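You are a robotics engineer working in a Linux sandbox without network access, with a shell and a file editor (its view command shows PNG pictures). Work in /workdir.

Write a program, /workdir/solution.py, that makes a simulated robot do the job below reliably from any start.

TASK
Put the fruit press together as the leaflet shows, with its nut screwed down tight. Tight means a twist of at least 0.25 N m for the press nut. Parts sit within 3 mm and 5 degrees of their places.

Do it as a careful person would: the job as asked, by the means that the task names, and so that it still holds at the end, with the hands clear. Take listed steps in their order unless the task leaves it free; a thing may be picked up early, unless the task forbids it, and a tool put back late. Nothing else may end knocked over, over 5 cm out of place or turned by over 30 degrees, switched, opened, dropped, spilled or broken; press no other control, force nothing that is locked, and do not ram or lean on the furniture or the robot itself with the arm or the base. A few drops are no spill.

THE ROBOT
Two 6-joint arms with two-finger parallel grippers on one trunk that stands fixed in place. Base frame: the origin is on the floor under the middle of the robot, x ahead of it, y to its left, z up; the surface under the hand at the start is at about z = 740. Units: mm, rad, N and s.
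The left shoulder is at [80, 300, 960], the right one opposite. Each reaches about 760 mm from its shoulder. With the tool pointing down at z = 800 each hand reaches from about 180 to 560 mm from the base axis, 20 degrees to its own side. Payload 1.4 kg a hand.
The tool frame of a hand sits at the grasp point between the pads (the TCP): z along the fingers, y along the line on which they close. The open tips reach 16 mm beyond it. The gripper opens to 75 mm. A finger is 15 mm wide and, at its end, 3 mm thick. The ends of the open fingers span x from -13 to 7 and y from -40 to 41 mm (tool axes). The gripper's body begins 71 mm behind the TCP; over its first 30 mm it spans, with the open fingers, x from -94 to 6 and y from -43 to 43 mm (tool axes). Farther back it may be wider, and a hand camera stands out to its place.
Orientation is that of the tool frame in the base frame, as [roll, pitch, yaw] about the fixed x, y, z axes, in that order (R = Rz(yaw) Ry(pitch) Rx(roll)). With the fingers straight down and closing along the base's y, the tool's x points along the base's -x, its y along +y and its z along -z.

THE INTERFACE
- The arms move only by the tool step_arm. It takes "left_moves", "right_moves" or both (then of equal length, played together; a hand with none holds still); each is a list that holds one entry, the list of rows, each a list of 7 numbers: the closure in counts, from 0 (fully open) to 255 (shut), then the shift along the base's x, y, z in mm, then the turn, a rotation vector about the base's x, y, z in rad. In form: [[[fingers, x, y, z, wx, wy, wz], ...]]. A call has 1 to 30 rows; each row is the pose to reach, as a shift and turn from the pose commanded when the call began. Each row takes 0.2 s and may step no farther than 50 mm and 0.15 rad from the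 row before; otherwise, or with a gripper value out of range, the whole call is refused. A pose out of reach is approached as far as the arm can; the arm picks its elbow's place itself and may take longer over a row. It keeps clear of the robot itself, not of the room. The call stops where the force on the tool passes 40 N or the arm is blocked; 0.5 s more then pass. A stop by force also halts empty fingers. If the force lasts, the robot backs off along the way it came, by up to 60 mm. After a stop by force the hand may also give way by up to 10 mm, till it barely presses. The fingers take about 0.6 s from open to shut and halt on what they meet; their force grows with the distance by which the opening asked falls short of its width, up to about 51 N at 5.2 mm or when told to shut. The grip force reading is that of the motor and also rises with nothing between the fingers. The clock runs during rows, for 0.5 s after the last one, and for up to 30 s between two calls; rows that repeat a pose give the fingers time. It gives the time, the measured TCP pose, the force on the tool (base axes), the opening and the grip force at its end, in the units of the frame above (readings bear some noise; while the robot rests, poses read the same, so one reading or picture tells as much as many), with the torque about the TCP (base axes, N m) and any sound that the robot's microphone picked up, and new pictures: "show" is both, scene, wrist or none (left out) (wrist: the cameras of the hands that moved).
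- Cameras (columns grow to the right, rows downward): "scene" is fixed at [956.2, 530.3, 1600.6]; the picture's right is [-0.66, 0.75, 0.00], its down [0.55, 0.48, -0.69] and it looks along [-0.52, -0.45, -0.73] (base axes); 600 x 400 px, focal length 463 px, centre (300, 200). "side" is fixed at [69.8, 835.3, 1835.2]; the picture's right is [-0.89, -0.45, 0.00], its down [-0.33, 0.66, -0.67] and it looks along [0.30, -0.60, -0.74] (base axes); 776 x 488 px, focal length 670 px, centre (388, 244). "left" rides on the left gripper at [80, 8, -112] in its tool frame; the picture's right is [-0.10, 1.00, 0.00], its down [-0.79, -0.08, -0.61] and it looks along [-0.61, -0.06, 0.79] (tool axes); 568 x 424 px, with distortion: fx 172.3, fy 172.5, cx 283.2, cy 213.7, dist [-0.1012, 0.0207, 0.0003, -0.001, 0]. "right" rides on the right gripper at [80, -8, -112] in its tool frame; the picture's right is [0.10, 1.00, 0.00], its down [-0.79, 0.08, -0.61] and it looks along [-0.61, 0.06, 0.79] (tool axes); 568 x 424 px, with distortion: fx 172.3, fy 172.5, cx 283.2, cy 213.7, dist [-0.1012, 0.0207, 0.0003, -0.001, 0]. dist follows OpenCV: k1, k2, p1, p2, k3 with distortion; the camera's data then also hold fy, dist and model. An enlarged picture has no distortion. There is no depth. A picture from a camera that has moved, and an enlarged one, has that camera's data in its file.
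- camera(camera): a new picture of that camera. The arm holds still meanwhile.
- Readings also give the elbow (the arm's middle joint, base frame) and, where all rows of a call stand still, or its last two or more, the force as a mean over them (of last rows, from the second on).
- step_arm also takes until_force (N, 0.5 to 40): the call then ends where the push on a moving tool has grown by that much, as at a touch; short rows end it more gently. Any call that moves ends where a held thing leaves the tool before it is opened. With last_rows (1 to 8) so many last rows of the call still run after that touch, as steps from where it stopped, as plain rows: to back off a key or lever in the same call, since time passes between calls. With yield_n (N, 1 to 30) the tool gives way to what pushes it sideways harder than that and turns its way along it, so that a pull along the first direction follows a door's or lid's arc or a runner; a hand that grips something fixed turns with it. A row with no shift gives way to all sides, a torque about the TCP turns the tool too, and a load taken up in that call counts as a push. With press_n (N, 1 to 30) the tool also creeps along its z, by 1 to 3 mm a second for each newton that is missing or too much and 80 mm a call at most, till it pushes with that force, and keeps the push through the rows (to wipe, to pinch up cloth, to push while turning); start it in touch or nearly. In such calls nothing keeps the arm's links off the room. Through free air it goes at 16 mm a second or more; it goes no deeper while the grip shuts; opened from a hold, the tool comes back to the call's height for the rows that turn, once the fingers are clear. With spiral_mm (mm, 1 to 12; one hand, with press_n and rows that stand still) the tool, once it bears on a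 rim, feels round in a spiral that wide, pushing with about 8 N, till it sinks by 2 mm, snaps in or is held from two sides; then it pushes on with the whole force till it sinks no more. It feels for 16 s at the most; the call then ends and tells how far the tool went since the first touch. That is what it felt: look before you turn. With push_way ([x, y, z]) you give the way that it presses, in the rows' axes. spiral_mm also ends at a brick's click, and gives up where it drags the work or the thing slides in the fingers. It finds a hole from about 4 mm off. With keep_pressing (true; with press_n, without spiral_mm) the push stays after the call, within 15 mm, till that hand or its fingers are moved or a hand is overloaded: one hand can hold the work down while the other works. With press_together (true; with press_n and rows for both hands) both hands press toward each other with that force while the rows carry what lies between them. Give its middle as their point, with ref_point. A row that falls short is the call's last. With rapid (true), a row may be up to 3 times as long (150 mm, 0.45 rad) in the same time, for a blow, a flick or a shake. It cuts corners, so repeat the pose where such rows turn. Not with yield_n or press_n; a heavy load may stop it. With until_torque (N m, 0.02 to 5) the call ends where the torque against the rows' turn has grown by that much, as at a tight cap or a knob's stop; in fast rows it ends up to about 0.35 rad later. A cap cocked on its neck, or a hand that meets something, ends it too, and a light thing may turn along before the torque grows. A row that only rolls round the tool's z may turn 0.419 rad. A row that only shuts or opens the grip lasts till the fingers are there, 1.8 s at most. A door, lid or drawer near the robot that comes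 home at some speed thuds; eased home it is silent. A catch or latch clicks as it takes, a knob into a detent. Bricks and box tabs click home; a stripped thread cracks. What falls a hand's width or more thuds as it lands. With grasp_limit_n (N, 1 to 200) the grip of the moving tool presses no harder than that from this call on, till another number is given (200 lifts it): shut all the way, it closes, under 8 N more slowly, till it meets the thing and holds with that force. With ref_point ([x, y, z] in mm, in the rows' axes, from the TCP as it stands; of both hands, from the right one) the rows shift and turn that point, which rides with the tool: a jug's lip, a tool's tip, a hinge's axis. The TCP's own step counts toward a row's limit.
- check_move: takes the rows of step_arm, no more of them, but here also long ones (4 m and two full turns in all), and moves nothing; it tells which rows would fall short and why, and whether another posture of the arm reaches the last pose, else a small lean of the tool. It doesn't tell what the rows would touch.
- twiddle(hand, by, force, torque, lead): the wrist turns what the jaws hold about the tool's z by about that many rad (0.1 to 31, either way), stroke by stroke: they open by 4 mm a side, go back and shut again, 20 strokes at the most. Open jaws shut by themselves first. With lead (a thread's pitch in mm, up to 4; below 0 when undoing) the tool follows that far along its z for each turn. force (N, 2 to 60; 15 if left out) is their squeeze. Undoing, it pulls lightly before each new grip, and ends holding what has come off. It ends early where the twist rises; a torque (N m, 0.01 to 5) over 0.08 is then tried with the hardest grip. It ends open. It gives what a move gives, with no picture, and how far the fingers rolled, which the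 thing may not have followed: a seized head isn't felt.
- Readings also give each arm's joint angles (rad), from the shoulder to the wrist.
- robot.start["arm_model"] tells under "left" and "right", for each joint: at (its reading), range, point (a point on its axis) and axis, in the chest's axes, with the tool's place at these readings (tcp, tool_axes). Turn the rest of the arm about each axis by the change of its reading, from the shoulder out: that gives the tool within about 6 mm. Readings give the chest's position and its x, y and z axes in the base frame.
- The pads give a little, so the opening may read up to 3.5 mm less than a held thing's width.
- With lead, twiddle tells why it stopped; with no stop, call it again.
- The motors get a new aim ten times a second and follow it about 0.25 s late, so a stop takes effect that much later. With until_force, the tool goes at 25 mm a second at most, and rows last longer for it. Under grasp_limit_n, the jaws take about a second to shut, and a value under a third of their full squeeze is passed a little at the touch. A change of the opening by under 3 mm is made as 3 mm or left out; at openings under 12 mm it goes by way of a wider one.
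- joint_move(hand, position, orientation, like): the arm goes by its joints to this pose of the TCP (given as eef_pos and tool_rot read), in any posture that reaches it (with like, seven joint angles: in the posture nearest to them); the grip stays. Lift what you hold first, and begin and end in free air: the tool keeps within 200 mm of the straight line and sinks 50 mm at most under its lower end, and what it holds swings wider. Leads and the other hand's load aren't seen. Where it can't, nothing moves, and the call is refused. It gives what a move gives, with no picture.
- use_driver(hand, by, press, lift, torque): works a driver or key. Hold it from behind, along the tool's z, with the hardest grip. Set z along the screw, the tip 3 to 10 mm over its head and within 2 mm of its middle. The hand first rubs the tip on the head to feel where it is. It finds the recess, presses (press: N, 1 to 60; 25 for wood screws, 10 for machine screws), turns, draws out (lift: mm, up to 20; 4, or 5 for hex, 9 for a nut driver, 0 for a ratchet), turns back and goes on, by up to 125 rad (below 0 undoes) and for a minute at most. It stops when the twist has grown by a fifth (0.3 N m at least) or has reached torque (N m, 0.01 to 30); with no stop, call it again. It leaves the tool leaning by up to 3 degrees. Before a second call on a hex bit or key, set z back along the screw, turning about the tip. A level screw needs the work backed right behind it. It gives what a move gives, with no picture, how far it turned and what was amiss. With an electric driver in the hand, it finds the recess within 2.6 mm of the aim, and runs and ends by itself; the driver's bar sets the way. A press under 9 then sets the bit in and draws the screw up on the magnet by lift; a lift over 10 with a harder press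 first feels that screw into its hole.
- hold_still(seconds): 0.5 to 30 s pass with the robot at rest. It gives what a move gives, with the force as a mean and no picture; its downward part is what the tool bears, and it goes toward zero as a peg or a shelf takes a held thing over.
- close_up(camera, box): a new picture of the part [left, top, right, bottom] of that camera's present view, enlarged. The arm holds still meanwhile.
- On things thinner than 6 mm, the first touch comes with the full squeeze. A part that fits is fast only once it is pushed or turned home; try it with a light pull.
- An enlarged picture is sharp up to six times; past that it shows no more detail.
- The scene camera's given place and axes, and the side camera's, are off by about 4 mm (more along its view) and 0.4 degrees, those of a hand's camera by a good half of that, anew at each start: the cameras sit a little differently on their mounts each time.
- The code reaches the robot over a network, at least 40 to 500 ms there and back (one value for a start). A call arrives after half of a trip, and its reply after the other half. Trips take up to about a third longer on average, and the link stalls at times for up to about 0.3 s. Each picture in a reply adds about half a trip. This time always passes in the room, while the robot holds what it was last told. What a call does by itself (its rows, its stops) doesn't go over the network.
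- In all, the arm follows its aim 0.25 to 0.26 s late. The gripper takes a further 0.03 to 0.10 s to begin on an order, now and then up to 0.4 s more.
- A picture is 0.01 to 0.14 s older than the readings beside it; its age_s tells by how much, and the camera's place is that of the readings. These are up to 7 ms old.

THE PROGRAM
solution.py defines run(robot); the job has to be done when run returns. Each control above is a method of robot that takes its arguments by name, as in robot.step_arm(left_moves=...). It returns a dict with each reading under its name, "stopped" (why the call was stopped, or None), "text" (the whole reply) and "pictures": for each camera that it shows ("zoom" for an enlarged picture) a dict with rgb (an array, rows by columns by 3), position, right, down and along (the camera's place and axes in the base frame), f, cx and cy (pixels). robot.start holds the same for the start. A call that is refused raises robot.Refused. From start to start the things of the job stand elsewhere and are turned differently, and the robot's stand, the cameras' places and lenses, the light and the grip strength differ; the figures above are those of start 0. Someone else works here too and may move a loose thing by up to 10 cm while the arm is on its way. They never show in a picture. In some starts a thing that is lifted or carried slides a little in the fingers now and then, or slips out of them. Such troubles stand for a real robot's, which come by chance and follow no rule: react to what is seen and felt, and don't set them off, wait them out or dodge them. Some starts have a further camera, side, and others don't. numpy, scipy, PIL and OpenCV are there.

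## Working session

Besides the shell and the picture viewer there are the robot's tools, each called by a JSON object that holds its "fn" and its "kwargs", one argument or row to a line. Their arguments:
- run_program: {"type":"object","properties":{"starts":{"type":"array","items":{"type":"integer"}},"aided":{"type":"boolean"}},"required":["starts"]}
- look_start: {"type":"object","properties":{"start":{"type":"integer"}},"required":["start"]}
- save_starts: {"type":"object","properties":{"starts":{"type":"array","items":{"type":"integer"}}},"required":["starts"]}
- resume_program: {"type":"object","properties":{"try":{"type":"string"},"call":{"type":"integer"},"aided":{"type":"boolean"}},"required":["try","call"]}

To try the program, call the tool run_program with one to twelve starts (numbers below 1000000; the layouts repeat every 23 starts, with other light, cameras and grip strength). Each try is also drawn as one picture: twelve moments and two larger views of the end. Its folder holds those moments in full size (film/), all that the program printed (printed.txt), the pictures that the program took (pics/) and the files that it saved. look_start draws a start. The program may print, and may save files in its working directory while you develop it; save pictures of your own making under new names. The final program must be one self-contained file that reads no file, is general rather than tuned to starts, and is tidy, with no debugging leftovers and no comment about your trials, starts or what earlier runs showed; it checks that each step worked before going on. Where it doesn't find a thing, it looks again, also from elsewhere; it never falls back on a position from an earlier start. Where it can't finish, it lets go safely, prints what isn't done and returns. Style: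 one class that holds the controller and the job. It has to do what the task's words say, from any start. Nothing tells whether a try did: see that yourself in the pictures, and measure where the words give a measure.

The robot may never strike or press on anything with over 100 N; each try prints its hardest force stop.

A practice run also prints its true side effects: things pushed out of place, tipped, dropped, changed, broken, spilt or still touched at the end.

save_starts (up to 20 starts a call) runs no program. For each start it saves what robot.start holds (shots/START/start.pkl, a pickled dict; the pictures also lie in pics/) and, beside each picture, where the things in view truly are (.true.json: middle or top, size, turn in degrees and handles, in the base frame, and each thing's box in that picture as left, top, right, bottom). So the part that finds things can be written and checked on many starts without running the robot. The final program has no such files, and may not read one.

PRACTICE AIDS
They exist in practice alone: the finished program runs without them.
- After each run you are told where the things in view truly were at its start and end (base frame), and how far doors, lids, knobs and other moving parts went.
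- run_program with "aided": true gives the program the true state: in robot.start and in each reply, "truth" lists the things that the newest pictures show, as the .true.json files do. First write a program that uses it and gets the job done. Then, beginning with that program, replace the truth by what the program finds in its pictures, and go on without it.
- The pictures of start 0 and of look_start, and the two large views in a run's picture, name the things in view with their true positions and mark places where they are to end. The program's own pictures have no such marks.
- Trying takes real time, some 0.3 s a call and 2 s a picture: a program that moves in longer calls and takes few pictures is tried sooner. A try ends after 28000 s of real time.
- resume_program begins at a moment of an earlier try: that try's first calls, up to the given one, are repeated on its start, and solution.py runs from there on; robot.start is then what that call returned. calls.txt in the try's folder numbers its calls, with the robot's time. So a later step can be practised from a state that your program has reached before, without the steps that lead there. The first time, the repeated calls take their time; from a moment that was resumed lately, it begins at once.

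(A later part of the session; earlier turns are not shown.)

```bash
cd /workdir; cat src/d_vision.py
```

```text
# ------------------------------------------------------------------------------------------------------ vision

def new_view(picture):
    """A picture as a pinhole view: colours, lens and the camera's pose."""
    rgb, f = picture['rgb'], picture['f']
    centre = np.array([picture['cx'], picture['cy']]) - 0.5
    if picture.get('dist') is not None:
        lens, straight = (np.array([[f, 0, centre[0]], [0, fy, centre[1]], [0, 0, 1]]) for fy in (picture['fy'], f))
        rgb = cv2.undistort(rgb, lens, np.array(picture['dist'], float), None, straight)
    axes = Rotation.from_matrix(np.column_stack([picture['right'], picture['down'], picture['along']])).as_matrix()
    return SimpleNamespace(rgb=cv2.GaussianBlur(rgb.astype(np.float32), (0, 0), 0.7), f=f, centre=centre,
                           size=np.array(rgb.shape[1::-1]), camera=pose(picture['position'], axes), slopes={},
                           screens=[])


def project(view, points):
    P = apply(inv(view.camera), points)
    return view.centre + view.f * P[..., :2] / np.maximum(P[..., 2:], 1e-3), P[..., 2]


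def sample(image, uv):
    flat = uv.reshape(-1, 2).astype(np.float32)
    padded = np.vstack([flat, np.zeros((1000 - len(flat) % 1000, 2), np.float32)]).reshape(-1, 1000, 2)
    got = cv2.remap(image, padded, None, cv2.INTER_LINEAR, borderMode=cv2.BORDER_REPLICATE)
    return got.reshape(-1, *image.shape[2:])[:len(flat)].reshape(uv.shape[:-1] + image.shape[2:])


def first_hits(view, rays, shapes):
    """Distance, face normal and look of what the view's rays meet first: the bench, an arm or a (shape, pose) pair."""
    eye = view.camera[:3, 3]
    reach = (BENCH_Z - eye[2]) / np.minimum(rays[:, 2], -1e-6)
    normal, look = np.tile(UP, (len(rays), 1)), np.full(len(rays), BENCH)
    for shape, T in shapes + view.screens:
        t, n, seen = cast(shape, (eye - T[:3, 3]) @ T[:3, :3], rays @ T[:3, :3])
        nearer = t < reach
        reach[nearer], normal[nearer], look[nearer] = t[nearer], n[nearer] @ T[:3, :3].T, seen[nearer]
    return reach, normal, look


def visible_edges(view, shape, T, others):
    """The marks of a shape at T that the view shows among other (shape, pose) pairs, each with its place in the
    picture, the way out across it, and the change of colour to be expected that way."""
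    eye, R = view.camera[:3, 3], T[:3, :3]
    marks, looks = marks_from(shape, apply(inv(T), eye))
    P, tangent, n1, n2 = apply(T, marks[:, 0]), marks[:, 1] @ R.T, marks[:, 2] @ R.T, marks[:, 3] @ R.T
    ray = unit(P - eye)
    f1, f2 = -(n1 * ray).sum(1), -(n2 * ray).sum(1)
    swap = (f2 > f1)[:, None]
    n1, n2, f1, f2 = np.where(swap, n2, n1), np.where(swap, n1, n2), np.maximum(f1, f2), np.minimum(f1, f2)
    uv, depth = project(view, P)
    keep = (f1 > 0.02) & (depth > 20) & (uv > 4).all(1) & (uv < view.size - 5).all(1)
    keep &= (np.abs((tangent * ray).sum(1)) < 0.97) & (((n1 * n2).sum(1) < 0.8) | (f2 < 0))
    index = np.nonzero(keep)[0]
    P, uv, tangent, n1, n2, f2, ray, looks = (a[keep] for a in (P, uv, tangent, n1, n2, f2, ray, looks))
    beyond = np.cross(tangent, n1)
    across = unit(np.cross(tangent, ray))
    across *= np.sign((across * beyond).sum(1) * (beyond * n2).sum(1))[:, None]
    aim = P + 0.5 * np.where((f2 > 0)[:, None], unit(n1 + n2), across) - eye
    reach, normal, look = first_hits(view, unit(aim), [(shape, T)] + others)
    crease = f2 > 0.03
    normal[crease], look[crease] = n2[crease], looks[crease]
    change = LOOKS[look] - LOOKS[looks]
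    change[:, 0] += 0.6 * (np.maximum(normal[:, 2], -0.3) - np.maximum(n1[:, 2], -0.3))
    strength = np.sqrt(change ** 2 @ TRUST)
    hidden = (reach < np.linalg.norm(aim, axis=1) - np.where(crease, 0.3, 1.6)) & (look != BENCH)
    keep = ~hidden & (strength > 0.2)
    index, P, uv, across, tangent, change, strength = (a[keep] for a in (index, P, uv, across, tangent, change, strength))
    way = unit(project(view, P + 0.5 * tangent)[0] - uv)[:, ::-1] * [1, -1]
    way *= np.sign((way * (project(view, P + 0.5 * across)[0] - uv)).sum(1, keepdims=True))
    return SimpleNamespace(index=index, local=marks[index, 0], uv=uv, way=way,
                           weights=change * TRUST / (strength * (0.1 + 0.15 * strength))[:, None])


def pixel_motion(view, points, origin):
    """How points move in the picture (n x 2 x 6) when they are twisted about the origin."""
    Q = apply(inv(view.camera), points)
    slant = np.concatenate([np.tile(np.eye(2), (len(Q), 1, 1)), -(Q[:, :2] / Q[:, 2:])[..., None]], 2)
    shift = slant @ view.camera[:3, :3].T * (view.f / Q[:, 2])[:, None, None]
    return np.concatenate([shift, np.cross((points - origin)[:, None], shift)], 2)


def edge_peaks(view, edges, span):
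    """Places within span pixels across each edge that show its change of colour, and how well (0 to 1)."""
    way = edges.way[:, None]
    line = edges.uv[:, None] + np.arange(-span - 2, span + 3)[:, None] * way
    colours = sum(sample(view.rgb, line + s * way[..., ::-1] * [1, -1]) for s in (-2, 0, 2)) / 3
    mean = cv2.blur(colours, (13, 1), borderType=cv2.BORDER_REPLICATE)[:, 1:-1] + 12
    slope = np.einsum('nkc,nc->nk', (colours[:, 2:] - colours[:, :-2]) / mean, edges.weights @ CHANNELS)
    a, b, c = slope[:, :-2], slope[:, 1:-1], slope[:, 2:]
    places = np.arange(-span, span + 1) + np.clip(0.5 * (a - c) / np.minimum(a - 2 * b + c, -1e-6), -0.5, 0.5)
    return places, np.where((b >= a) & (b > c) & (b > 0.15), b ** 2 / (b ** 2 + 0.5), 0)


def nearest_peaks(places, scores, expected, spread):
    weights = scores * np.exp(-0.5 * ((places - expected[:, None]) / spread) ** 2)
    total = weights.sum(1)
    return (weights * places).sum(1) / np.maximum(total, 1e-9), total / (total + 0.15)


def agreement(view, edges, uv, blur):
    """For each placing uv (placings x marks x 2) of the edges, how well the blurred picture bears them out."""
    if blur not in view.slopes:
        shades = cv2.GaussianBlur(np.log(view.rgb + 12) @ CHANNELS.T.astype(np.float32), (0, 0), blur)
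        view.slopes[blur] = [cv2.Sobel(shades, -1, 1 - k, k) * (blur / 8) for k in (0, 1)]
    slope = sum(np.einsum('pnc,nc->pn', sample(view.slopes[blur][k], uv), edges.weights * edges.way[:, k:k + 1])
                for k in (0, 1))
    slope = np.maximum(slope, 0) ** 2
    return (slope / (slope + 0.5)).mean(1)


def thinned(edges, most):
    keep = np.linspace(0, len(edges.uv) - 1, min(most, len(edges.uv))).astype(int)
    return SimpleNamespace(**{key: value[keep] for key, value in vars(edges).items()})


def rough_fit(views, shape, T, cov, others):
    """The likeliest pose of a shape within its doubt, by trying many in ever narrower rounds."""
    root = np.linalg.cholesky(cov)
    seen = [(view, thinned(visible_edges(view, shape, T, others), 200)) for view in views]
    seen = [(view, e, pixel_motion(view, apply(T, e.local), T[:3, 3]) @ root) for view, e in seen if len(e.uv) > 5]
    if not seen:
        return T
    pixels = np.concatenate([motion.reshape(-1, 6) for _, _, motion in seen])
    power, ways = np.linalg.eigh(pixels.T @ pixels * 2 / len(pixels))
    power = np.sqrt(np.maximum(power, 1e-9))
    rng = np.random.default_rng(0)
    best = np.zeros((1, 6))
    for blur, reach in ((8, np.inf), (4, 8), (2, 4)) if power.max() > 16 else ((4, np.inf), (2, 4)):
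        draws = rng.normal(size=(3000 if reach == np.inf else 1200, 6)) * np.minimum(1.3, reach / power) @ ways.T
        draws = np.vstack([best, best[rng.integers(len(best), size=len(draws))] + draws])
        scores = sum(agreement(view, e, e.uv + np.einsum('nak,pk->pna', motion, draws), blur)
                     for view, e, motion in seen) / len(seen) - 0.003 * (draws ** 2).sum(1)
        best = draws[np.argsort(-scores)[:20]]
    return twist(T, root @ best[0])


def fit(views, shape, prior, cov, others, rough=True):
    """Fits a shape to the edges in the views. Gives its pose, what the edges tell about that pose (information), the
    share of its marks that they bear out (support) and the count of those in view."""
    T = rough_fit(views, shape, prior, cov, others) if rough else prior
    stiffness = np.linalg.inv(cov)
    information, support = np.zeros((6, 6)), np.zeros(0)
    for span, spreads in ((12, (5, 4, 3)), (7, (3, 2, 2)), (4, (1.5, 1.2, 1.2, 1.2))):
        seen = [(view, visible_edges(view, shape, T, others)) for view in views]
        seen = [(view, e, edge_peaks(view, e, span)) for view, e in seen if len(e.uv) > 3]
        for spread in np.repeat(spreads, 2) if seen else ():
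            rows, misses, support = [], [], []
            for view, e, peaks in seen:
                points = apply(T, e.local)
                expected = ((project(view, points)[0] - e.uv) * e.way).sum(1)
                found, weight = nearest_peaks(*peaks, expected, spread)
                rows.append(np.einsum('na,nak->nk', e.way, pixel_motion(view, points, T[:3, 3])))
                misses.append(found - expected)
                support.append(weight)
            rows, misses, support = np.vstack(rows), np.concatenate(misses), np.concatenate(support)
            weighted = rows.T * support / (2 * spread) ** 2
            information = weighted @ rows
            T = twist(T, np.linalg.solve(information + stiffness, 1.3 * weighted @ misses - stiffness @ offset(T, prior)))
    return SimpleNamespace(pose=T, information=information, support=support.sum() / (len(support) + 3),
                           count=len(support))


def in_frame(view, points):
    uv, depth = project(view, points)
    return (depth > 20) & (uv > 0).all(-1) & (uv < view.size).all(-1)


def colour_match(view, shape, T, shifts):
    """For each shift of a shape, the share of its solids at which the view shows their colour."""
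    probes = slice(None, None, len(shape.looks) // 12 + 1)
    tints = LOOKS[shape.looks, 1:][probes]
    seen = sample(view.tints, project(view, apply(T, packed(shape)[1][probes]) + shifts[:, None])[0])
    return (np.linalg.norm(seen - tints, axis=2) < np.maximum(0.65 * np.linalg.norm(tints, axis=1), 0.22)).mean(1)


def search(views, part, rest, places, most):
    """Likely poses of a part that rests (a pose on the bench) at any turn near one of the places, the best first."""
    count = int(np.ceil(2 * np.pi * part.size / part.turns / 15))
    cells = np.unique(places // 180, axis=0, return_inverse=True)[1].ravel()
    for view in views:
        view.tints = cv2.blur(np.log(view.rgb + 8) @ CHANNELS[1:].T.astype(np.float32), (3, 3))
        view.tints -= np.median(sample(view.tints, project(view, places)[0]), 0).clip(-0.15, 0.15)
    found = []
    for cell, yaw in product(np.unique(cells), 2 * np.pi / part.turns * np.arange(count) / count):
        T, shifts = standing(yaw=yaw) @ rest, places[cells == cell]
        scores = np.zeros(len(shifts))
        for view in views:
            match = colour_match(view, part.shape, T, shifts) * in_frame(view, apply(T, part.middle) + shifts)
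            keep = match > 0.55
            if keep.any():
                near = shifts[keep].mean(0)
                edges = thinned(visible_edges(view, part.shape, shifted(T, near), []), 90)
                if len(edges.uv) > 10:
                    blur = np.clip(round(4 * view.f / np.linalg.norm(near - view.camera[:3, 3])), 2, 8)
                    uv = project(view, apply(T, edges.local) + shifts[keep][:, None])[0]
                    scores[keep] += agreement(view, edges, uv, blur) * match[keep]
        found += [(scores[i], shifted(T, shifts[i])) for i in np.argsort(-scores)[:6] if scores[i] > 0]
    return distinct(part, [T for _, T in sorted(found, key=lambda item: -item[0])], most)


def colour_gauge(view, part, others):
    """A function that tells for sets of points how much better (-1 to 1) a part there would explain the view's
    colours than the known things do."""
    pixels = np.mgrid[1:view.size[0] - 1:3, 1:view.size[1] - 1:3].transpose(1, 2, 0)
    flat = pixels.reshape(-1, 2)
    reach, _, look = first_hits(view, unit(level((flat - view.centre) / view.f, 1)) @ view.camera[:3, :3].T, others)
    shades = np.log(sample(cv2.blur(view.rgb, (3, 3)), flat) + 8) @ CHANNELS.T
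    shades -= np.median(shades - LOOKS[look], 0)
    own, known, weights = LOOKS[part.shape.looks[0]], LOOKS[look], TRUST * [0.5, 1, 1]
    gain = np.minimum((shades - known) ** 2 @ weights, 1) - (shades - own) ** 2 @ weights
    gain = (gain / (np.minimum((own - known) ** 2 @ weights, 1) + 0.2)).clip(-1, 1)

    def gauge(points):
        cells = np.moveaxis(project(view, points)[0] // 3, -1, 0).clip(-1, 1000).astype(int)
        index = np.ravel_multi_index(cells, pixels.shape[:2], 'clip')
        shown = in_frame(view, points) & (np.linalg.norm(points - view.camera[:3, 3], axis=-1) < reach[index] + 2)
        return (gain[index] * shown).mean(-1)

    return gauge


def search_tumbled(gauge, part, places, most):
    """Likely poses of a part in any attitude over the places, by a colour gauge, the best first."""
    rng = np.random.default_rng(0)
    points = np.vstack([places + height * UP for height in range(4, 170, 6)])
    points = points[np.argsort(-gauge(points[:, None]))[:400]]
    R = Rotation.random(8000, random_state=0).as_matrix()
    middles = rng.choice(points, len(R)) + np.einsum('nab,nb->na', R, part.middle - rng.choice(part.core, len(R)))

    def scores(middles, R):
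        core = middles[..., None, :] + (part.core - part.middle) @ np.swapaxes(R, -1, -2)
        return gauge(core) - np.maximum(BENCH_Z - core[..., 2].min(-1), 0) / 50

    keep = np.argsort(-scores(middles, R))[:40]
    middles, R = middles[keep], R[keep]
    for spread in np.geomspace(8, 1, 12):
        steps = rng.normal(size=(2, 40, 50, 3)) * spread * np.linspace(0, 1, 50)[:, None]
        middles = middles[:, None] + steps[0]
        R = Rotation.from_rotvec(steps[1].reshape(-1, 3) / 20).as_matrix().reshape(40, 50, 3, 3) @ R[:, None]
        best = np.arange(40), scores(middles, R).argmax(1)
        middles, R = middles[best], R[best]
    return distinct(part, pose(middles - R @ part.middle, R)[np.argsort(-scores(middles, R))], most)


def apart(part, T, S):
    """The twist of a part's middle from the pose S to T, of which it takes the likeness nearest to S."""
    likes = T @ part.likes @ pose(part.middle)
    return offset(likes[np.argmax((likes[:, :3, :3] * S[:3, :3]).sum((1, 2)))], S @ pose(part.middle))


def distinct(part, poses, most):
    chosen = []
    for T in poses:
        if len(chosen) < most and all(np.linalg.norm(apart(part, T, S) * [1, 1, 1, 50, 50, 50]) > 16 for S in chosen):
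            chosen.append(T)
    return chosen
```

```bash
cd /workdir; cat src/e_job.py
```

```text
# --------------------------------------------------------------------------------------------------------- job

HOVER, LIFT = 40.0, 30.0  # over a grip: where the hand looks from, and how far it lifts straight up
SET_DOWN = np.outer([25, 6], UP)  # the approach to a spot on the bench
TWIST = 750.0  # N mm, put on the nut: well over what counts as tight, as the joints' friction takes its share
GOOD = 2.6  # the merit of a grip that needs no better
FOUND, SURE = 0.42, 0.58  # the least support of a fit that is believed: where a thing is expected, and elsewhere


Thing = make_dataclass('Thing', ['part', 'pose', ('placed', bool, False), ('lost', bool, False),
                                 ('moved', bool, False), ('failures', tuple, ())], eq=False)


class PressAssembler:
    """Drives the arms and cameras, and puts the press together. A step that fails raises RuntimeError."""

    def __init__(self, robot):
        self.robot, self.troubles = robot, (RuntimeError, robot.Refused)
        self.errors = np.r_[np.zeros(9), ARM_TYPICAL, ARM_TYPICAL]
        self.cov = np.diag(np.r_[30, 30, 0.1, [4] * 3, [0.005] * 3, ARM_SPREAD, ARM_SPREAD] ** 2)
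        self.arms = {hand: SimpleNamespace(closure=0, bias=np.zeros(6), held=None, astray=True) for hand in SIDE}
        self.read(robot.start)
        self.lenses = {name: robot.start['pictures'][name] for name in ('scene', *SIDE)}
        self.mounts = {name: new_view(lens).camera for name, lens in self.lenses.items()}
        for hand, arm in self.arms.items():
            arm.aim = arm.read
            self.mounts[hand] = inv(arm.read) @ self.mounts[hand]
        self.things, self.base, self.bench, self.working = [], None, None, None

    # ---- state

    def read(self, reply):
        for hand, arm in self.arms.items():
            arm.read = pose(reply[hand + '_eef_pos'], Rotation.from_euler('xyz', reply[hand + '_tool_rot']).as_matrix())
            arm.joints, arm.opening = inverse(hand, arm.read), reply[hand + '_opening']
            arm.force = np.array(reply[hand + '_ft_force'])

    def load(self, hand):
        held = self.arms[hand].held
        return held.part.mass if held else 0.0

    def posture(self, hand, errors=None):
        """The true joint angles."""
        arm, errors = self.arms[hand], self.errors if errors is None else errors
        return true_joints(hand, arm.joints, inverse(hand, arm.aim), self.load(hand), errors[ARM[hand]])

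    def tool(self, hand, errors=None):
        """Where the tool truly is."""
        errors = self.errors if errors is None else errors
        return forward(hand, self.posture(hand, errors), errors[ARM[hand]])

    def tool_for(self, hand, q):
        return forward(hand, q, self.errors[ARM[hand]])

    def posture_for(self, hand, T):
        return inverse(hand, np.asarray(T), self.errors[ARM[hand]])

    def room(self, hand, q):
        return room(q - self.errors[ARM[hand]][OFFSETS])

    def spare(self, hand, tools):
        """How far tool poses stay within what the arm can do, in rad."""
        return np.minimum(self.room(hand, self.posture_for(hand, tools)), deck_room(tools) / 200)

    def add(self, part, T):
        self.things.append(Thing(part, T))
        return self.things[-1]

    def move_held(self):
        for hand, arm in self.arms.items():
            if arm.held:
                arm.held.pose = self.tool(hand) @ arm.hold

    def shapes(self, *but):
        return [(thing.part.shape, thing.pose) for thing in self.things if thing not in but and not thing.lost]

    def obstacles(self, *but):
        things = [(thing.part.solid, thing.pose) for thing in self.things if thing not in but]
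        return things + [(TRUNK, standing(z=BENCH_Z))]

    def in_press(self, thing):
        skin = apply(inv(self.base.pose) @ thing.pose, thing.part.skin)
        return np.hypot(*skin.mean(0)[:2]) < 125 and skin[:, 2].min() > 30

    def slots(self, part):
        """Each place for a part in the stands: the stand, the pose, and the thing that is in it, if any."""
        for kind_of_stand, content, places in STANDS:
            for stand, place in product(self.things, places if content is part else ()):
                if stand.part is kind_of_stand:
                    T = stand.pose @ place
                    inside = [thing for thing in self.things if thing.part is part and not thing.lost
                              and np.linalg.norm(apart(part, thing.pose, T) * [1, 1, 2, 60, 60, 30]) < 15]
                    yield stand, T, (inside or [None])[0]

    def contents(self, stand):
        return [thing for _, part, _ in STANDS for other, _, thing in self.slots(part) if thing and other is stand]

    def with_contents(self, thing):
        """The kind of a thing; of a stand, with what it holds."""
        contents = self.contents(thing)
        places = [inv(thing.pose) @ content.pose for content in contents]
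        return loaded(thing.part, contents[0].part, places) if contents else thing.part

    def relocate(self, thing, T):
        for content in self.contents(thing):
            content.pose = T @ inv(thing.pose) @ content.pose
        thing.pose, thing.lost = T, False

    # ---- moving

    def play(self, hand, aims, **options):
        """Sends the arm through the aims. Gives the reason why it was stopped, if it was."""
        arm, before, stopped = self.arms[hand], self.arms[hand].read, None
        aims = [T for a, b in zip([arm.aim] + aims, aims) for T in between(a, b, 48, 0.145)]
        for first in range(0, len(aims), 30):
            rows = [[arm.closure, *offset(T, arm.aim).tolist()] for T in aims[first:first + 30]]
            reply = self.robot.step_arm(**{hand + '_moves': [rows]}, **options)
            self.read(reply)
            stopped = reply['stopped'] or ('out of reach' if 'out of reach' in reply['text'] else None)
            arm.aim = arm.read if stopped else aims[first:first + 30][-1]
            if stopped:
                arm.astray = True
                break
        rest = np.arange(len(self.errors))[ARM[hand]][REST]
        kept = np.exp(-np.linalg.norm(arm.read[:3, 3] - before[:3, 3]) / 100)
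        self.errors[rest] *= kept
        self.cov[rest] *= kept
        self.cov[:, rest] *= kept
        self.cov[rest, rest] += (1 - kept ** 2) * ARM_SPREAD[REST] ** 2
        self.move_held()
        return stopped

    def follow(self, hand, postures, push=(0, 0, 0), free=True):
        """Leads the tool through true postures, one a row, making up for the arm's errors, its lag and its load.
        push: a force to be put on what the tool meets. free: the way is clear, so a miss tells of a bias."""
        arm, errors, load = self.arms[hand], self.errors[ARM[hand]], self.load(hand)
        last, travel, aims = self.posture(hand), 0, []
        for q in postures:
            last, travel, reading = q, 0.6 * travel + q - last, q - errors[OFFSETS]
            reading += q - true_joints(hand, reading, reading, load, errors)
            point = apply(forward(hand, q), apply(arm.hold, arm.held.part.middle) if arm.held else PAD)
            give = joint_torques(hand, q, point, push - load * GRAVITY) / STIFFNESS
            aim = reading + LAG * travel / (np.abs(travel) + LAG_ONSET) + give + arm.bias
            aims.append(forward(hand, within_range(aim)))
        stopped = self.play(hand, aims)
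        if arm.held and arm.opening < max(arm.width - 2.5, arm.width / 2):
            thing, arm.held = arm.held, None
            thing.pose, thing.lost = shifted(thing.pose, (BENCH_Z - thing.pose[2, 3]) * UP), True
            raise RuntimeError(f'the {thing.part.name} slipped out of the fingers')
        if stopped:
            raise RuntimeError(f'the {hand} arm was stopped: {stopped}')
        if free:
            arm.bias = (arm.bias + 0.3 * (postures[-1] - self.posture(hand)).clip(-0.02, 0.02)).clip(-0.04, 0.04)

    def glide(self, hand, T, pace=10.0, **options):
        """Moves the tool straight to a pose, by pace mm a row."""
        self.follow(hand, self.posture_for(hand, between(self.tool(hand), T, pace, 0.05)), **options)

    def servo(self, hand, T, point, tolerance):
        """Glides to a pose again and again, till a point in the tool's frame has got there. Tells whether it came near."""
        arm, bias = self.arms[hand], self.arms[hand].bias
        for _ in range(6):
            miss = np.linalg.norm((apply(self.tool(hand), point) - apply(T, point)) * [1, 1, 0.6])
            if miss < tolerance:
                break
            self.glide(hand, T)
        if miss > tolerance + 3:
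            arm.bias = bias
        return miss <= tolerance + 3

    def set_fingers(self, hand, opening):
        """Notes the opening for the rows to come."""
        self.arms[hand].closure = int(np.clip(round(255 * (1 - opening / 75)), 0, 255))

    def move_fingers(self, hand, opening):
        self.set_fingers(hand, opening)
        self.play(hand, [self.arms[hand].aim] * 2)

    def hazard(self, hand, ways):
        """For straight ways in joint space (ways x steps x 6): their cost, and the clearance at each step."""
        arm = self.arms[hand]
        balls = gripper_balls(round(max(arm.opening, 75 * (1 - arm.closure / 255))))
        if arm.held:
            balls = np.vstack([balls, level(apply(arm.hold, arm.held.part.skin), 0.5)])
        tools = self.tool_for(hand, ways)
        centres = placed_balls(tools.reshape(-1, 4, 4), balls)
        clear = clearance(centres, balls[:, 3], self.obstacles(arm.held)).reshape(ways.shape[:2])
        cost = 1 + np.maximum(22 - clear, 0) ** 2 / 25 + 150 * np.maximum(2 - clear, 0)
        cost += np.maximum(35 - deck_room(tools), 0) ** 2 / 40
        if self.base:
            zone = clearance(centres, balls[:, 3], [(LEAFLET_ZONE, self.base.pose)]).reshape(ways.shape[:2])
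            cost += np.maximum(10 - zone, 0) / 4
        return cost.mean(1) * np.linalg.norm((ways[:, -1] - ways[:, 0]) * LEVERS, axis=1), clear

    def exits(self, hand, q):
        """The cheapest ways out of a posture into the open: (cost, posture) pairs."""
        sideways = [r * about(2, yaw)[:, 0] for r in (45, 100) for yaw in np.arange(8) * np.pi / 4]
        shifts = np.array([side + up * UP for side in [np.zeros(3)] + sideways for up in (0, 45)])
        ends = self.posture_for(hand, shifted(self.tool_for(hand, q), shifts))
        ends = np.vstack([ends - [0, back, 0, 0, 0, 0] for back in (0, 0.1, 0.2, 0.35)])[1:]
        ends = ends[self.room(hand, ends) > 0.02]
        costs, clear = self.hazard(hand, np.linspace(q, ends, 9, axis=1))
        best = np.argsort(costs + 25 * (30 - clear[:, -1]))[:6]
        high = np.argsort(costs - 3 * forward(hand, ends)[:, 2, 3])[:4]
        return [(0.0, q)] + [(costs[i], ends[i]) for i in {*best, *high}]

    def route(self, hand, goal):
        """Postures, one a row, that lead to the goal well clear of everything, and slowly where it is tight."""
        start = self.posture(hand)

        def line(a, b):
            return np.linspace(a, b, int(np.linalg.norm((b - a) * LEVERS) / 12) + 2)

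        options = []
        for (out, a), (back, b) in product(self.exits(hand, start), self.exits(hand, goal)):
            for middle in ([], [(a + b) / 2 - [0, 0.25, -0.1, 0, 0, 0]], [(a + b) / 2 - [0, 0.5, -0.4, 0, 0, 0]]):
                corners = np.array([a, *middle, b])
                if not middle or self.room(hand, middle[0]) > 0:
                    options.append((out + back + np.linalg.norm(np.diff(corners, axis=0) * LEVERS, axis=1).sum(),
                                    out + back, corners))
        least, best = np.inf, None
        for bound, cost, corners in sorted(options, key=lambda option: option[0])[:150]:
            if bound > 0.9 * least:
                break
            cost += sum(self.hazard(hand, line(a, b)[None])[0][0] for a, b in zip(corners, corners[1:]))
            if cost < least:
                least, best = cost, [start, *corners, goal]
        way = np.vstack([line(a, b) for a, b in zip(best, best[1:])])
        steps = np.linalg.norm(np.diff(way, axis=0) * LEVERS, axis=1)
        gone = np.r_[0, np.cumsum(steps)]
        pace = np.minimum(1.6 * self.hazard(hand, way[None])[1][0], 12 + 0.5 * np.minimum(gone, gone[-1] - gone)).clip(8, 42)
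        rows = np.r_[0, np.cumsum(steps / pace[1:])]
        return np.column_stack([np.interp(np.linspace(0, rows[-1], int(rows[-1]) + 2)[1:], rows, q) for q in way.T])

    def travel(self, hand, T):
        """Takes the tool to a pose, after parking the other arm."""
        if self.working not in (None, hand):
            self.park(self.working)
        self.working = hand
        self.find_aim(hand)
        self.follow(hand, self.route(hand, self.posture_for(hand, T)))

    def find_aim(self, hand):
        """Sets the commanded pose anew where it isn't known, as at the start and after a stop."""
        arm = self.arms[hand]
        if arm.astray:
            T = forward(hand, (arm.joints - [0, 0.02, 0, 0, 0, 0]).clip(JOINT_LOW + 0.03, JOINT_HIGH - 0.03))
            angles = Rotation.from_matrix(T[:3, :3]).as_euler('xyz')
            with suppress(self.robot.Refused):
                self.read(self.robot.joint_move(hand=hand, position=T[:3, 3].tolist(), orientation=angles.tolist()))
                arm.aim, arm.astray = T, False

    def park(self, hand):
        """Folds an arm away to its side, where it hides the least from the scene camera."""
        eye = self.mounts['scene'][:3, 3]
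        rays = unit(self.work_area(60) - eye)
        postures = [np.array([SIDE[hand] * turn, -0.05, 1.65, 1.4, 0, 0]) for turn in (0.9, 1.3, 1.7, 2.1)]
        hidden = [np.isfinite(cast(arm_shape(hand, q), eye, rays)[0]).mean() + 0.02 * abs(q[0]) for q in postures]
        self.find_aim(hand)
        self.follow(hand, self.route(hand, postures[np.argmin(hidden)]))
        self.working = None

    # ---- seeing

    def camera_pose(self, camera, errors):
        if camera == 'scene':
            return twist(self.mounts[camera], errors[SCENE])
        seat = errors[ARM[camera]][SEAT]
        return self.tool(camera, errors) @ self.mounts[camera] @ pose(seat[:3], rot(seat[3:]))

    def look(self, camera, points):
        """An enlarged view of the points."""
        lens, T = self.lenses[camera], self.camera_pose(camera, self.errors)
        size, P = np.array(lens['rgb'].shape[1::-1]), apply(inv(T), points)
        slant = P[:, :2] / np.maximum(P[:, 2], 0.5 * np.linalg.norm(P[:, :2], axis=1))[:, None]
        k1, k2 = lens.get('dist', (0, 0))[:2]
        off_axis = (slant ** 2).sum(1, keepdims=True)
        uv = ([lens['cx'], lens['cy']] + lens['f'] * slant * (1 + k1 * off_axis + k2 * off_axis ** 2)).clip(0, size)
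        half = size / 2 * np.clip(((np.ptp(uv, axis=0) + 10) / size).max(), 1 / 6, 0.9)
        middle = ((uv.min(0) + uv.max(0)) / 2).clip(half, size - half)
        box = np.r_[middle - half, middle + half].tolist()
        view = new_view(self.robot.close_up(camera=camera, box=box)['pictures']['zoom'])
        view.name, view.camera = camera, T
        for hand, arm in self.arms.items():
            view.screens.append((gripper_shape(round(arm.opening)), self.tool(hand)))
            if hand != camera:
                view.screens.append((arm_shape(hand, self.posture(hand)), np.eye(4)))
        return view

    def press_pose(self, errors):
        return standing(errors[0], errors[1], BENCH_Z, errors[2])

    def learn(self, view, shape, place, others):
        """Fits a landmark, whose pose place() gives, and corrects the errors by it, as a Kalman filter does."""
        taken = np.r_[PRESS, ARM.get(view.name, SCENE)]

        def seen(errors):
            return view.camera @ inv(self.camera_pose(view.name, errors)) @ place(errors)

        def slopes(errors):
            here, J = seen(errors), np.zeros((6, len(errors)))
            for i in taken:
                J[:, i] = offset(seen(errors + 1e-5 * (np.arange(len(errors)) == i)), here) / 1e-5
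            return here, J, J @ self.cov @ J.T + doubt(0.15, 0.15, 0.0005, 0.0005)

        here, J, spread = slopes(self.errors)
        found = fit([view], shape, here, spread, others)
        if found.support < FOUND or found.count < 30:
            return False
        errors = self.errors
        for again in (False, True, True):
            if again:
                here, J, spread = slopes(errors)
            errors = self.errors + self.cov @ J.T @ np.linalg.solve(spread, offset(found.pose, here) + J @ (errors - self.errors))
        gain = J @ self.cov
        self.cov = self.cov - gain.T @ found.information @ np.linalg.solve(np.eye(6) + spread @ found.information, gain)
        self.cov = (self.cov + self.cov.T) / 2
        change = self.press_pose(errors) @ inv(self.press_pose(self.errors))
        self.errors = errors
        for thing in self.things:
            thing.pose = change @ thing.pose
        self.move_held()
        view.camera = self.camera_pose(view.name, errors)
        return True

    def look_at_press(self, hand, points):
        """Views of the points from the hand and from the scene camera, each set right by the base in it."""
        base = apply(self.base.pose, BASE.skin)
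        near = base[np.linalg.norm((base - points.mean(0))[:, :2], axis=1) < 85]
        views = []
        for camera, landmark in (('scene', base), (hand, near)):
            views.append(self.look(camera, np.vstack([points, landmark])))
            self.learn(views[-1], BASE.shape, self.press_pose, self.shapes(self.base))
        for view in views:
            view.camera = self.camera_pose(view.name, self.errors)
        return views

    def work_area(self, step):
        """Places on the bench where things may be: around the press, or before the robot till that is found."""
        if self.base:
            return apply(self.base.pose, level(np.mgrid[-230:290:step, -480:480:step].reshape(2, -1).T, 0))
        return level(np.mgrid[300:720:step, -500:600:step].reshape(2, -1).T, BENCH_Z)

    def viewpoint(self, hand, target, distance, slant, swing):
        """A tool pose whose camera sees the target from about so far, so much off the vertical, and so far round."""
        bearing = bearing_of(hand, target)
        wishes = np.array(list(product(distance * np.array([1, 1.15, 1.3, 1.6, 2]), np.arange(0.2, 1.2, 0.1),
                                       swing * np.array([1, 0.7, 0.4, 0]))))
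        far, slants, swings = wishes.T
        eyes = target - far[:, None] * tool_turn(bearing + swings, slants)[:, :, 2]
        R = tool_turn(bearing + swings, slants - 0.15)
        tools = pose(eyes - R @ self.mounts[hand][:3, 3], R)
        balls = gripper_balls(75)
        fine = (self.spare(hand, tools) > 0.12) & (tools[:, 2, 3] > BENCH_Z + 165)
        fine &= clearance(placed_balls(tools, balls), balls[:, 3], self.obstacles()) > 25
        if not fine.any():
            raise RuntimeError(f'the {hand} hand finds no place to look from')
        misfit = np.abs((wishes - [distance, slant, swing]) / [150, 0.4, 0.6]).sum(1)
        return tools[np.argmin(np.where(fine, misfit, np.inf))]

    def nearest_hand(self, points):
        return min(SIDE, key=lambda hand: np.linalg.norm(points.mean(0) - SHOULDER[hand]))

    def find(self, part, sights, count=1):
        """Up to count poses at which a part stands on the bench. sights: pairs of views and places that they show."""
        fits = []
        for views, places in sights:
            places = places[clearance(places[:, None] + 6 * UP, np.zeros(1), self.obstacles()) > 3]
            for T in search(views, part, part.rests[0], places, 3 + 3 * count):
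                each = [fit([view], part.shape, T, doubt(5, 2, 0.008, 0.1), self.shapes(), False) for view in views]
                counts = np.array([found.count for found in each])
                best = max(each, key=lambda found: found.support * np.sqrt(found.count))
                support = np.array([found.support for found in each]) @ counts / (counts.sum() + 10)
                fits.append(((support + best.support) / 2, standing(*best.pose[:2, 3], BENCH_Z, yaw_of(best.pose))))
        poses = []
        for support, T in sorted(fits, key=lambda item: -item[0]):
            free = unhindered(part, T, self.obstacles() + [(part.solid, S) for S in poses])
            if support > SURE and free and all(np.linalg.norm(offset(T, S)[:3]) > 20 for S in poses):
                poses.append(T)
        return poses[:count]

    def view_from_above(self, hand, points, slant, swing):
        self.set_fingers(hand, 75)
        self.travel(hand, self.viewpoint(hand, points.mean(0), 250 + 0.3 * np.ptp(points, axis=0).max(), slant, swing))
        return self.look(hand, points)

    def find_base(self):
        for camera in ('scene', 'left', 'right'):
            area = self.work_area(8)
            view = self.look(camera, area) if camera == 'scene' else self.view_from_above(camera, area, 0.6, 0)
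            for T in self.find(BASE, [([view], area)]):
                view = self.look(camera, apply(T, 1.3 * BASE.skin))
                found = max((fit([view], BASE.shape, S, doubt(4, 4, 0.02, 0.05), []) for S in T @ turned(30)),
                            key=lambda found: found.support)
                self.errors[PRESS] = *found.pose[:2, 3], yaw_of(found.pose)
                if self.learn(view, BASE.shape, self.press_pose, []):
                    self.base = self.add(BASE, self.press_pose(self.errors))
                    return
        raise RuntimeError('the base is not to be found')

    def calibrate(self, hand):
        """Learns an arm's errors from views of the base from several sides, and of its own fingers."""
        self.set_fingers(hand, 40)
        learnt = 0
        for distance, slant, swing in ((330, 0.6, 0), (300, 0.5, 0.7), (280, 0.8, -0.7), (300, 0.4, -0.3), (350, 0.8, 0.3)):
            self.travel(hand, self.viewpoint(hand, apply(self.base.pose, 60 * UP), distance, slant, swing))
            view = self.look(hand, apply(self.base.pose, (1.1 if learnt else 1.4) * BASE.skin))
            learnt += self.learn(view, BASE.shape, self.press_pose, self.shapes(self.base))
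            if learnt == 3:
                return
        raise RuntimeError(f'the {hand} camera does not make out the base')

    def learn_fingers(self, hand):
        fingers = gripper_shape(round(self.arms[hand].opening))
        view = self.look(hand, apply(self.tool(hand), fingers.marks[:, 0]))
        view.screens = []
        self.learn(view, fingers, lambda errors: self.tool(hand, errors), self.shapes())
```

```bash
cd /workdir; sed -n 1,260p src/f_job.py
```

```text
    def survey(self):
        """Finds the stands and all loose parts, on either side of the press."""
        area = self.work_area(7)
        local = apply(inv(self.base.pose), area)
        sides = [local[:, 1] >= 0, local[:, 1] < 0]
        if self.working:
            self.park(self.working)
        overviews = [self.look('scene', np.vstack([area[side], area[side] + 100 * UP])) for side in sides]
        wanted = [[loaded(*STANDS[0], 2), 2], [BLOCK, 2], [PLATE, 2], [loaded(*STANDS[1], 2), 1], [NUT, 1], [COLLAR, 1],
                  [HOOP, 1]]
        for zone, slant, swing in ((local[:, 0] < 90, 0.3, 0), (local[:, 0] > -50, 0.6, 0), (local[:, 0] < 0, 0.3, 0.6),
                                   (local[:, 0] > -150, 0.5, -0.6)):
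            sights = []
            for overview, side in sorted(zip(overviews, sides), key=lambda pair: self.nearest_hand(area[pair[1]]) != self.working):
                view = self.view_from_above(self.nearest_hand(area[side]), area[side & zone], slant, swing)
                self.learn(view, BASE.shape, self.press_pose, self.shapes(self.base))
                sights.append(([overview, view], area[side]))
            for overview in overviews:
                overview.camera = self.camera_pose('scene', self.errors)
            for entry in wanted:
                part, count = entry
                for T in self.find(part, sights, count) if count else ():
                    entry[1] -= 1
                    for piece, place in getattr(part, 'pieces', [(part, np.eye(4))]):
                        self.add(piece, T @ place)
            if not any(count for _, count in wanted):
                self.bench = np.vstack([apply(thing.pose, thing.part.skin) for thing in self.things])
                return
        raise RuntimeError('not to be found: ' + ', '.join(part.name for part, count in wanted if count))

    def make_out(self, thing, views, places, guesses):
        """Seeks a thing in the views: at the guesses, resting on the bench, or tumbled. Tells whether it is found."""
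        part, others = self.with_contents(thing), self.shapes(thing, *self.contents(thing))
        gauges = [colour_gauge(view, part, others) for view in views]

        def gauge(points):
            return np.mean([one(points) for one in gauges], 0)

        resting = [T for rest in part.rests for T in search(views, part, rest, places, 4)]
        options = [(T, doubt(2.5, 1.5, 0.015, 0.05), 0.04) for T in [*guesses, *resting]]
        options += [(T, doubt(3, 3, 0.08, 0.08), 0) for T in search_tumbled(gauge, part, places, 8)]
        best = SURE
        for T, spread, bonus in options:
            found = fit(views, part.shape, T, spread, others)
            score = found.support * found.count / (found.count + 10) + 0.3 * gauge(apply(found.pose, part.core)) + bonus
            if score > best and unhindered(part, found.pose, others):
                best = score
                self.relocate(thing, found.pose)
        return not thing.lost

    def hunt(self, thing, place):
        """Looks for a thing that isn't where it should be: from several sides, and ever farther around."""
        area = self.work_area(5)
        distances = np.linalg.norm((area - apply(thing.pose, thing.part.middle))[:, :2], axis=1)
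        for radius in (140, 280, 1000):
            places, views = area[distances < radius], []
            points = np.vstack([places, places + 100 * UP])
            for slant, swing in ((0.55, 0.8), (0.55, -0.8), (0.25, 0)):
                views.append(self.view_from_above(self.nearest_hand(places), points, slant, swing))
                self.learn(views[-1], BASE.shape, self.press_pose, self.shapes(self.base))
                if swing <= 0:
                    views.append(self.look('scene', points))
                    if self.make_out(thing, views, places, [thing.pose, self.base.pose @ place]):
                        return
        raise RuntimeError(f'the {thing.part.name} is lost')

    # ---- planning

    def rate(self, part, poses, tools, openings, stops, obstacles, wanted):
        """For each hand and wanted grip on a part: its merit (0 where it won't do) in the best of the poses, and that
        pose. stops() gives the poses that the tool has to pass on its way to where it grips."""
        merit, wanted = np.zeros((len(poses), 2, len(tools))), np.broadcast_to(wanted, (2, len(tools)))
        for side, hand in enumerate(SIDE):
            for opening in np.unique(openings[wanted[side]]):
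                where, grip = np.nonzero(np.tile(wanted[side] & (openings == opening), (len(poses), 1)))
                ways, balls = np.array(stops(poses[where] @ tools[grip])), gripper_balls(opening)
                spare = self.spare(hand, ways).min(0)
                clear = np.where((spare > 0.03) & (np.abs(ways[0, :, 2, 1]) < 0.75), 5.0, -1.0)
                for way in ways:
                    fine = clear > -0.5
                    least = clearance(placed_balls(way[fine], balls), balls[:, 3], obstacles, 5, bench=4)
                    clear[fine] = np.minimum(clear[fine], least)
                worth = 1.5 + np.minimum(spare / 0.2, 1) + 0.3 * clear - part.grips.costs[grip] / 2
                merit[where, side, grip] = np.maximum(worth, 0.1) * (clear > -0.5)
        return SimpleNamespace(merit=merit.max(0), poses=poses[merit.argmax(0)])

    def ways_to_take(self, thing, T, wanted=True):
        part = thing.part
        return self.rate(part, T @ part.likes, part.grips.comes, part.grips.spans,
                         lambda tools: [tools, over(tools, HOVER)], self.obstacles(thing), wanted)

    def ways_to_leave(self, thing, poses, shifts, wanted=True):
        part = thing.part
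        ways = self.rate(part, np.vstack([T @ turned(part.fits) for T in poses]), part.grips.holds,
                         np.minimum(part.grips.widths + GAP_TO_LEAVE, 75),
                         lambda tools: [tools, *shifted(tools, shifts[:, None])], self.obstacles(thing), wanted)
        ways.shifts = shifts
        return ways

    def ways_to_place(self, thing, place):
        T = self.base.pose @ place
        return self.ways_to_leave(thing, [T], thing.part.approach @ T[:3, :3].T)

    def best_plan(self, thing, takes, leaves):
        """The best hand and grip that serve both to take a thing and to leave it. Grips that have failed count less."""
        grips = thing.part.grips
        merits = np.sqrt(takes.merit * leaves.merit) * [[1.03 if hand == self.working else 1] for hand in SIDE]
        for failed in thing.failures:
            merits[failed.side, grips.comes[:, :3, 2] @ failed.come[:3, 2] > 0.97] *= 0.85
        side, grip = np.unravel_index(merits.argmax(), merits.shape)
        return SimpleNamespace(thing=thing, side=side, hand=list(SIDE)[side], grip=grip, merit=merits.max(),
                               come=grips.comes[grip], start=takes.poses[side, grip], shifts=leaves.shifts,
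                               end=inv(self.base.pose) @ leaves.poses[side, grip], final=False, nudge=False)

    def free_slots(self, thing):
        return [T for _, T, inside in self.slots(thing.part) if inside in (None, thing)]

    def free_spots(self, thing, rests, most):
        """Poses in which a thing may rest on the bench for a while, in a mixed order that favours the near ones."""
        part, here = thing.part, apply(thing.pose, thing.part.middle)
        outline = cv2.convexHull(self.bench[:, :2].astype(np.float32))
        places = [p for p in level(here[:2] + np.mgrid[-315:316:35, -315:316:35].reshape(2, -1).T, BENCH_Z)
                  if cv2.pointPolygonTest(outline, tuple(p[:2]), True) > 25]
        yaws = np.arange(0, 2 * np.pi / part.turns, np.pi / 6)
        poses = np.reshape([standing(*p, yaw) @ rest for p, yaw, rest in product(places, yaws, rests)], (-1, 4, 4))
        skins = placed_balls(poses, part.skin) + UP
        poses = poses[clearance(skins, np.zeros(len(part.skin)), self.obstacles(thing), bench=100) > 12]
        order = np.linalg.norm(poses[:, :2, 3] - here[:2], axis=1) * np.random.default_rng(0).uniform(0.2, 1, len(poses))
        return list(poses[np.argsort(order)[:most]])

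    def relay(self, direct, takes, leaves):
        """A plan that sets a thing down where a hand can take it on from, if that beats the direct plan."""
        thing, part, slots = direct.thing, direct.thing.part, self.free_slots(direct.thing)
        fallen = abs(thing.pose[2, 2]) < 0.9
        rests = part.rests[1 if slots else 0:None if fallen else 1]
        spots = [(T, part.approach) for T in slots] + [(T, SET_DOWN) for T in self.free_spots(thing, rests, 300)]
        best, merit = direct, 1.15 * direct.merit
        utmost = 2 * np.sqrt(min(takes.merit.max(), leaves.merit.max()))
        for count, (T, shifts) in enumerate(spots):
            if merit >= min(GOOD + 0.8 - count / 60, 0.88 * utmost) and (merit > 0 or utmost == 0):
                break
            first = self.best_plan(thing, takes, self.ways_to_leave(thing, [T], shifts, takes.merit > 0))
            if first.merit > merit:
                onward = self.best_plan(thing, self.ways_to_take(thing, T, leaves.merit > 0), leaves)
                if onward.merit > merit:
                    best, merit = first, min(first.merit, onward.merit)
        return best

    def plan_for(self, thing, takes, place):
        """The next move that brings a thing to a place, or nearer to that; its merit is 0 if there is none."""
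        leaves = self.ways_to_place(thing, place)
        plan = self.best_plan(thing, takes, leaves)
        plan.final = True
        plan.nudge = thing.part.slides and self.sits(thing, place, 8)
        if plan.merit < GOOD and not plan.nudge:
            plan = self.relay(plan, takes, leaves)
        if plan.merit == 0 and abs(thing.pose[2, 2]) < 0.99:
            slots = self.free_slots(thing)
            upright = slots or self.free_spots(thing, thing.part.rests[:1], 12) or [thing.pose]
            leaves = self.ways_to_leave(thing, upright, thing.part.approach if slots else SET_DOWN)
            plan = self.relay(self.best_plan(thing, takes, leaves), takes, leaves)
        return plan

    def choose(self, loose, places):
        """A plan to bring one of the loose things to the first of the places, such that the other places find things
        too. A thing that has given trouble goes first."""
        takes = [self.ways_to_take(thing, thing.pose) for thing in loose]
        leaves = [self.ways_to_place(loose[0], place) for place in places]
        merits = np.array([[self.best_plan(*pair, leave).merit for pair in zip(loose, takes)] for leave in leaves])
        merits[0] = 2 * merits[0] + [20 * bool(thing.failures) for thing in loose]
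        merits[0, linear_sum_assignment(merits, maximize=True)[1][0]] = np.inf
        for index in np.argsort(-merits[0])[:3]:
            plan = self.plan_for(loose[index], takes[index], places[0])
            if plan.merit > 0:
                return plan
        raise RuntimeError(f'no hand can bring the {loose[0].part.name} to its place')

    # ---- handling

    def locate(self, hand, thing):
        """Measures where a thing is, from over it. A stand that holds it is easier to make out, and comes first."""
        skin, spread = apply(thing.pose, thing.part.skin), doubt(4, 1.5, 0.03 if thing.failures else 0.01, 0.06)
        if self.in_press(thing):
            views, spread = self.look_at_press(hand, skin), doubt(2, 2, 0.03, 0.04)
        else:
            views = [self.look(hand, np.vstack([skin + shift for shift in 14 * np.vstack([np.eye(3), -np.eye(3)])]))]
        for stand in [stand for stand, _, inside in self.slots(thing.part) if inside is thing]:
            found = fit(views, self.with_contents(stand).shape, stand.pose, doubt(4, 1.5, 0.005, 0.03),
                        self.shapes(stand, *self.contents(stand)))
            if found.support < FOUND:
                stand.lost = True
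                raise RuntimeError(f'the {stand.part.name} is not where it was')
            self.relocate(stand, found.pose)
            spread = doubt(1.5, 0.3, 0.015, 0.03) if thing.moved else doubt(0.3, 0.3, 0.004, 0.01)
        found = fit(views, thing.part.shape, thing.pose, spread, self.shapes(thing))
        if found.support < FOUND and found.count > 15:
            thing.lost = True
            raise RuntimeError(f'the {thing.part.name} is not where it was')
        thing.pose = found.pose

    def take(self, plan):
        """Grips a thing and, unless it is only to be nudged, lifts it."""
        hand, thing, arm, grips = plan.hand, plan.thing, self.arms[plan.hand], plan.thing.part.grips
        shallow = pose((thing.part.drop + 1.5) * plan.nudge * UP)
        thing.pose = plan.start
        self.set_fingers(hand, grips.spans[plan.grip])
        self.travel(hand, over(thing.pose @ plan.come, HOVER))
        self.locate(hand, thing)
        T = thing.pose @ shallow @ plan.come
        self.servo(hand, over(T, HOVER - 8), PAD, 3)
        self.glide(hand, over(T, 3))
        thing.lost = thing.moved = True
        if not self.servo(hand, T, PAD, 1.5):
            raise RuntimeError(f'the fingers do not get around the {thing.part.name}')
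        if apply(T, FINGERTIP)[:, 2].min() < BENCH_Z + 4 and thing.part is STRAINER:
            self.glide(hand, shifted(T, -4 * UP), free=False)
        self.move_fingers(hand, 0)
        width = grips.widths[plan.grip]
        if not max(width - 4.5, 1) < arm.opening < width + 3:
            raise RuntimeError(f'the fingers missed the {thing.part.name}')
        # Closing centres the part and squares it to the pads; the rest of the tool's miss stays in the hold.
        miss = offset(inv(T @ pose(PAD)) @ self.tool(hand) @ pose(PAD), np.eye(4)) * [1, 0, 1, 0, 1, 0]
        arm.hold = pose(PAD) @ inv(twist(np.eye(4), miss)) @ inv(shallow @ grips.holds[plan.grip] @ pose(PAD))
        arm.held, arm.width, arm.plan, thing.lost = thing, arm.opening, plan, False
        if not plan.nudge:
            skins = apply(thing.pose, thing.part.skin) + np.arange(2, LIFT + 1, 2)[:, None, None] * UP
            headroom = clearance(skins, np.zeros(skins.shape[1]), [(BASE.solid, self.base.pose)])
            tight = headroom < np.minimum(headroom[0] - 1, 1.9)
            rise = max(2 * tight.argmax() - 3, 4) if tight.any() and not self.in_press(thing) else LIFT
            self.glide(hand, shifted(self.tool(hand), rise * UP), 8)

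    def examine_hold(self, hand, margin):
        """Measures how the held thing lies in the fingers. A slide has to fit better by that margin to be believed."""
        arm, thing = self.arms[hand], self.arms[hand].held
        points = apply(thing.pose, thing.part.skin)
        views = self.look_at_press(hand, points) if self.in_press(thing) else [self.look(hand, points)]
        T, lever = self.tool(hand), np.eye(6)
        lever[:3, 3:] = np.cross(arm.hold[:3, 3] - PAD, np.eye(3))
        best, expected = FOUND, thing.pose
        for slide, swing in (thing.part.give, (3.5, 0.07), (8, 0.2)):
            spread = np.kron(np.eye(2), T[:3, :3]) @ lever * [slide, 0.5, slide, 0.008, swing, 0.015]
            found = fit(views, thing.part.shape, expected, spread @ spread.T, self.shapes(thing))
            if found.support > best:
                arm.hold, thing.pose = inv(T) @ found.pose, found.pose
            best = max(best, found.support + margin)

    def jiggle(self, hand, T, radius, force):
        """Presses down and feels round in a spiral, out to that radius and back."""
        turns = np.arange(0, 3 + radius / 2, 1 / 7)[1:]
        radii = radius * np.minimum(turns / (turns[-1] - 0.5), 2 * (turns[-1] - turns))
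        circle = about(2, 2 * np.pi * turns)[..., 0] * radii[:, None]
        self.follow(hand, self.posture_for(hand, shifted(T, circle)), push=-force * UP, free=False)

    def lower(self, hand, target, height):
        """Lowers the held thing from that height into its guides. Tells whether it went home."""
        arm, searches = self.arms[hand], [(3, 3), (6.5, 3), (4, 7)]
        T = target @ inv(arm.hold)

        def miss():
            return (arm.held.pose - target)[:3, 3]
```

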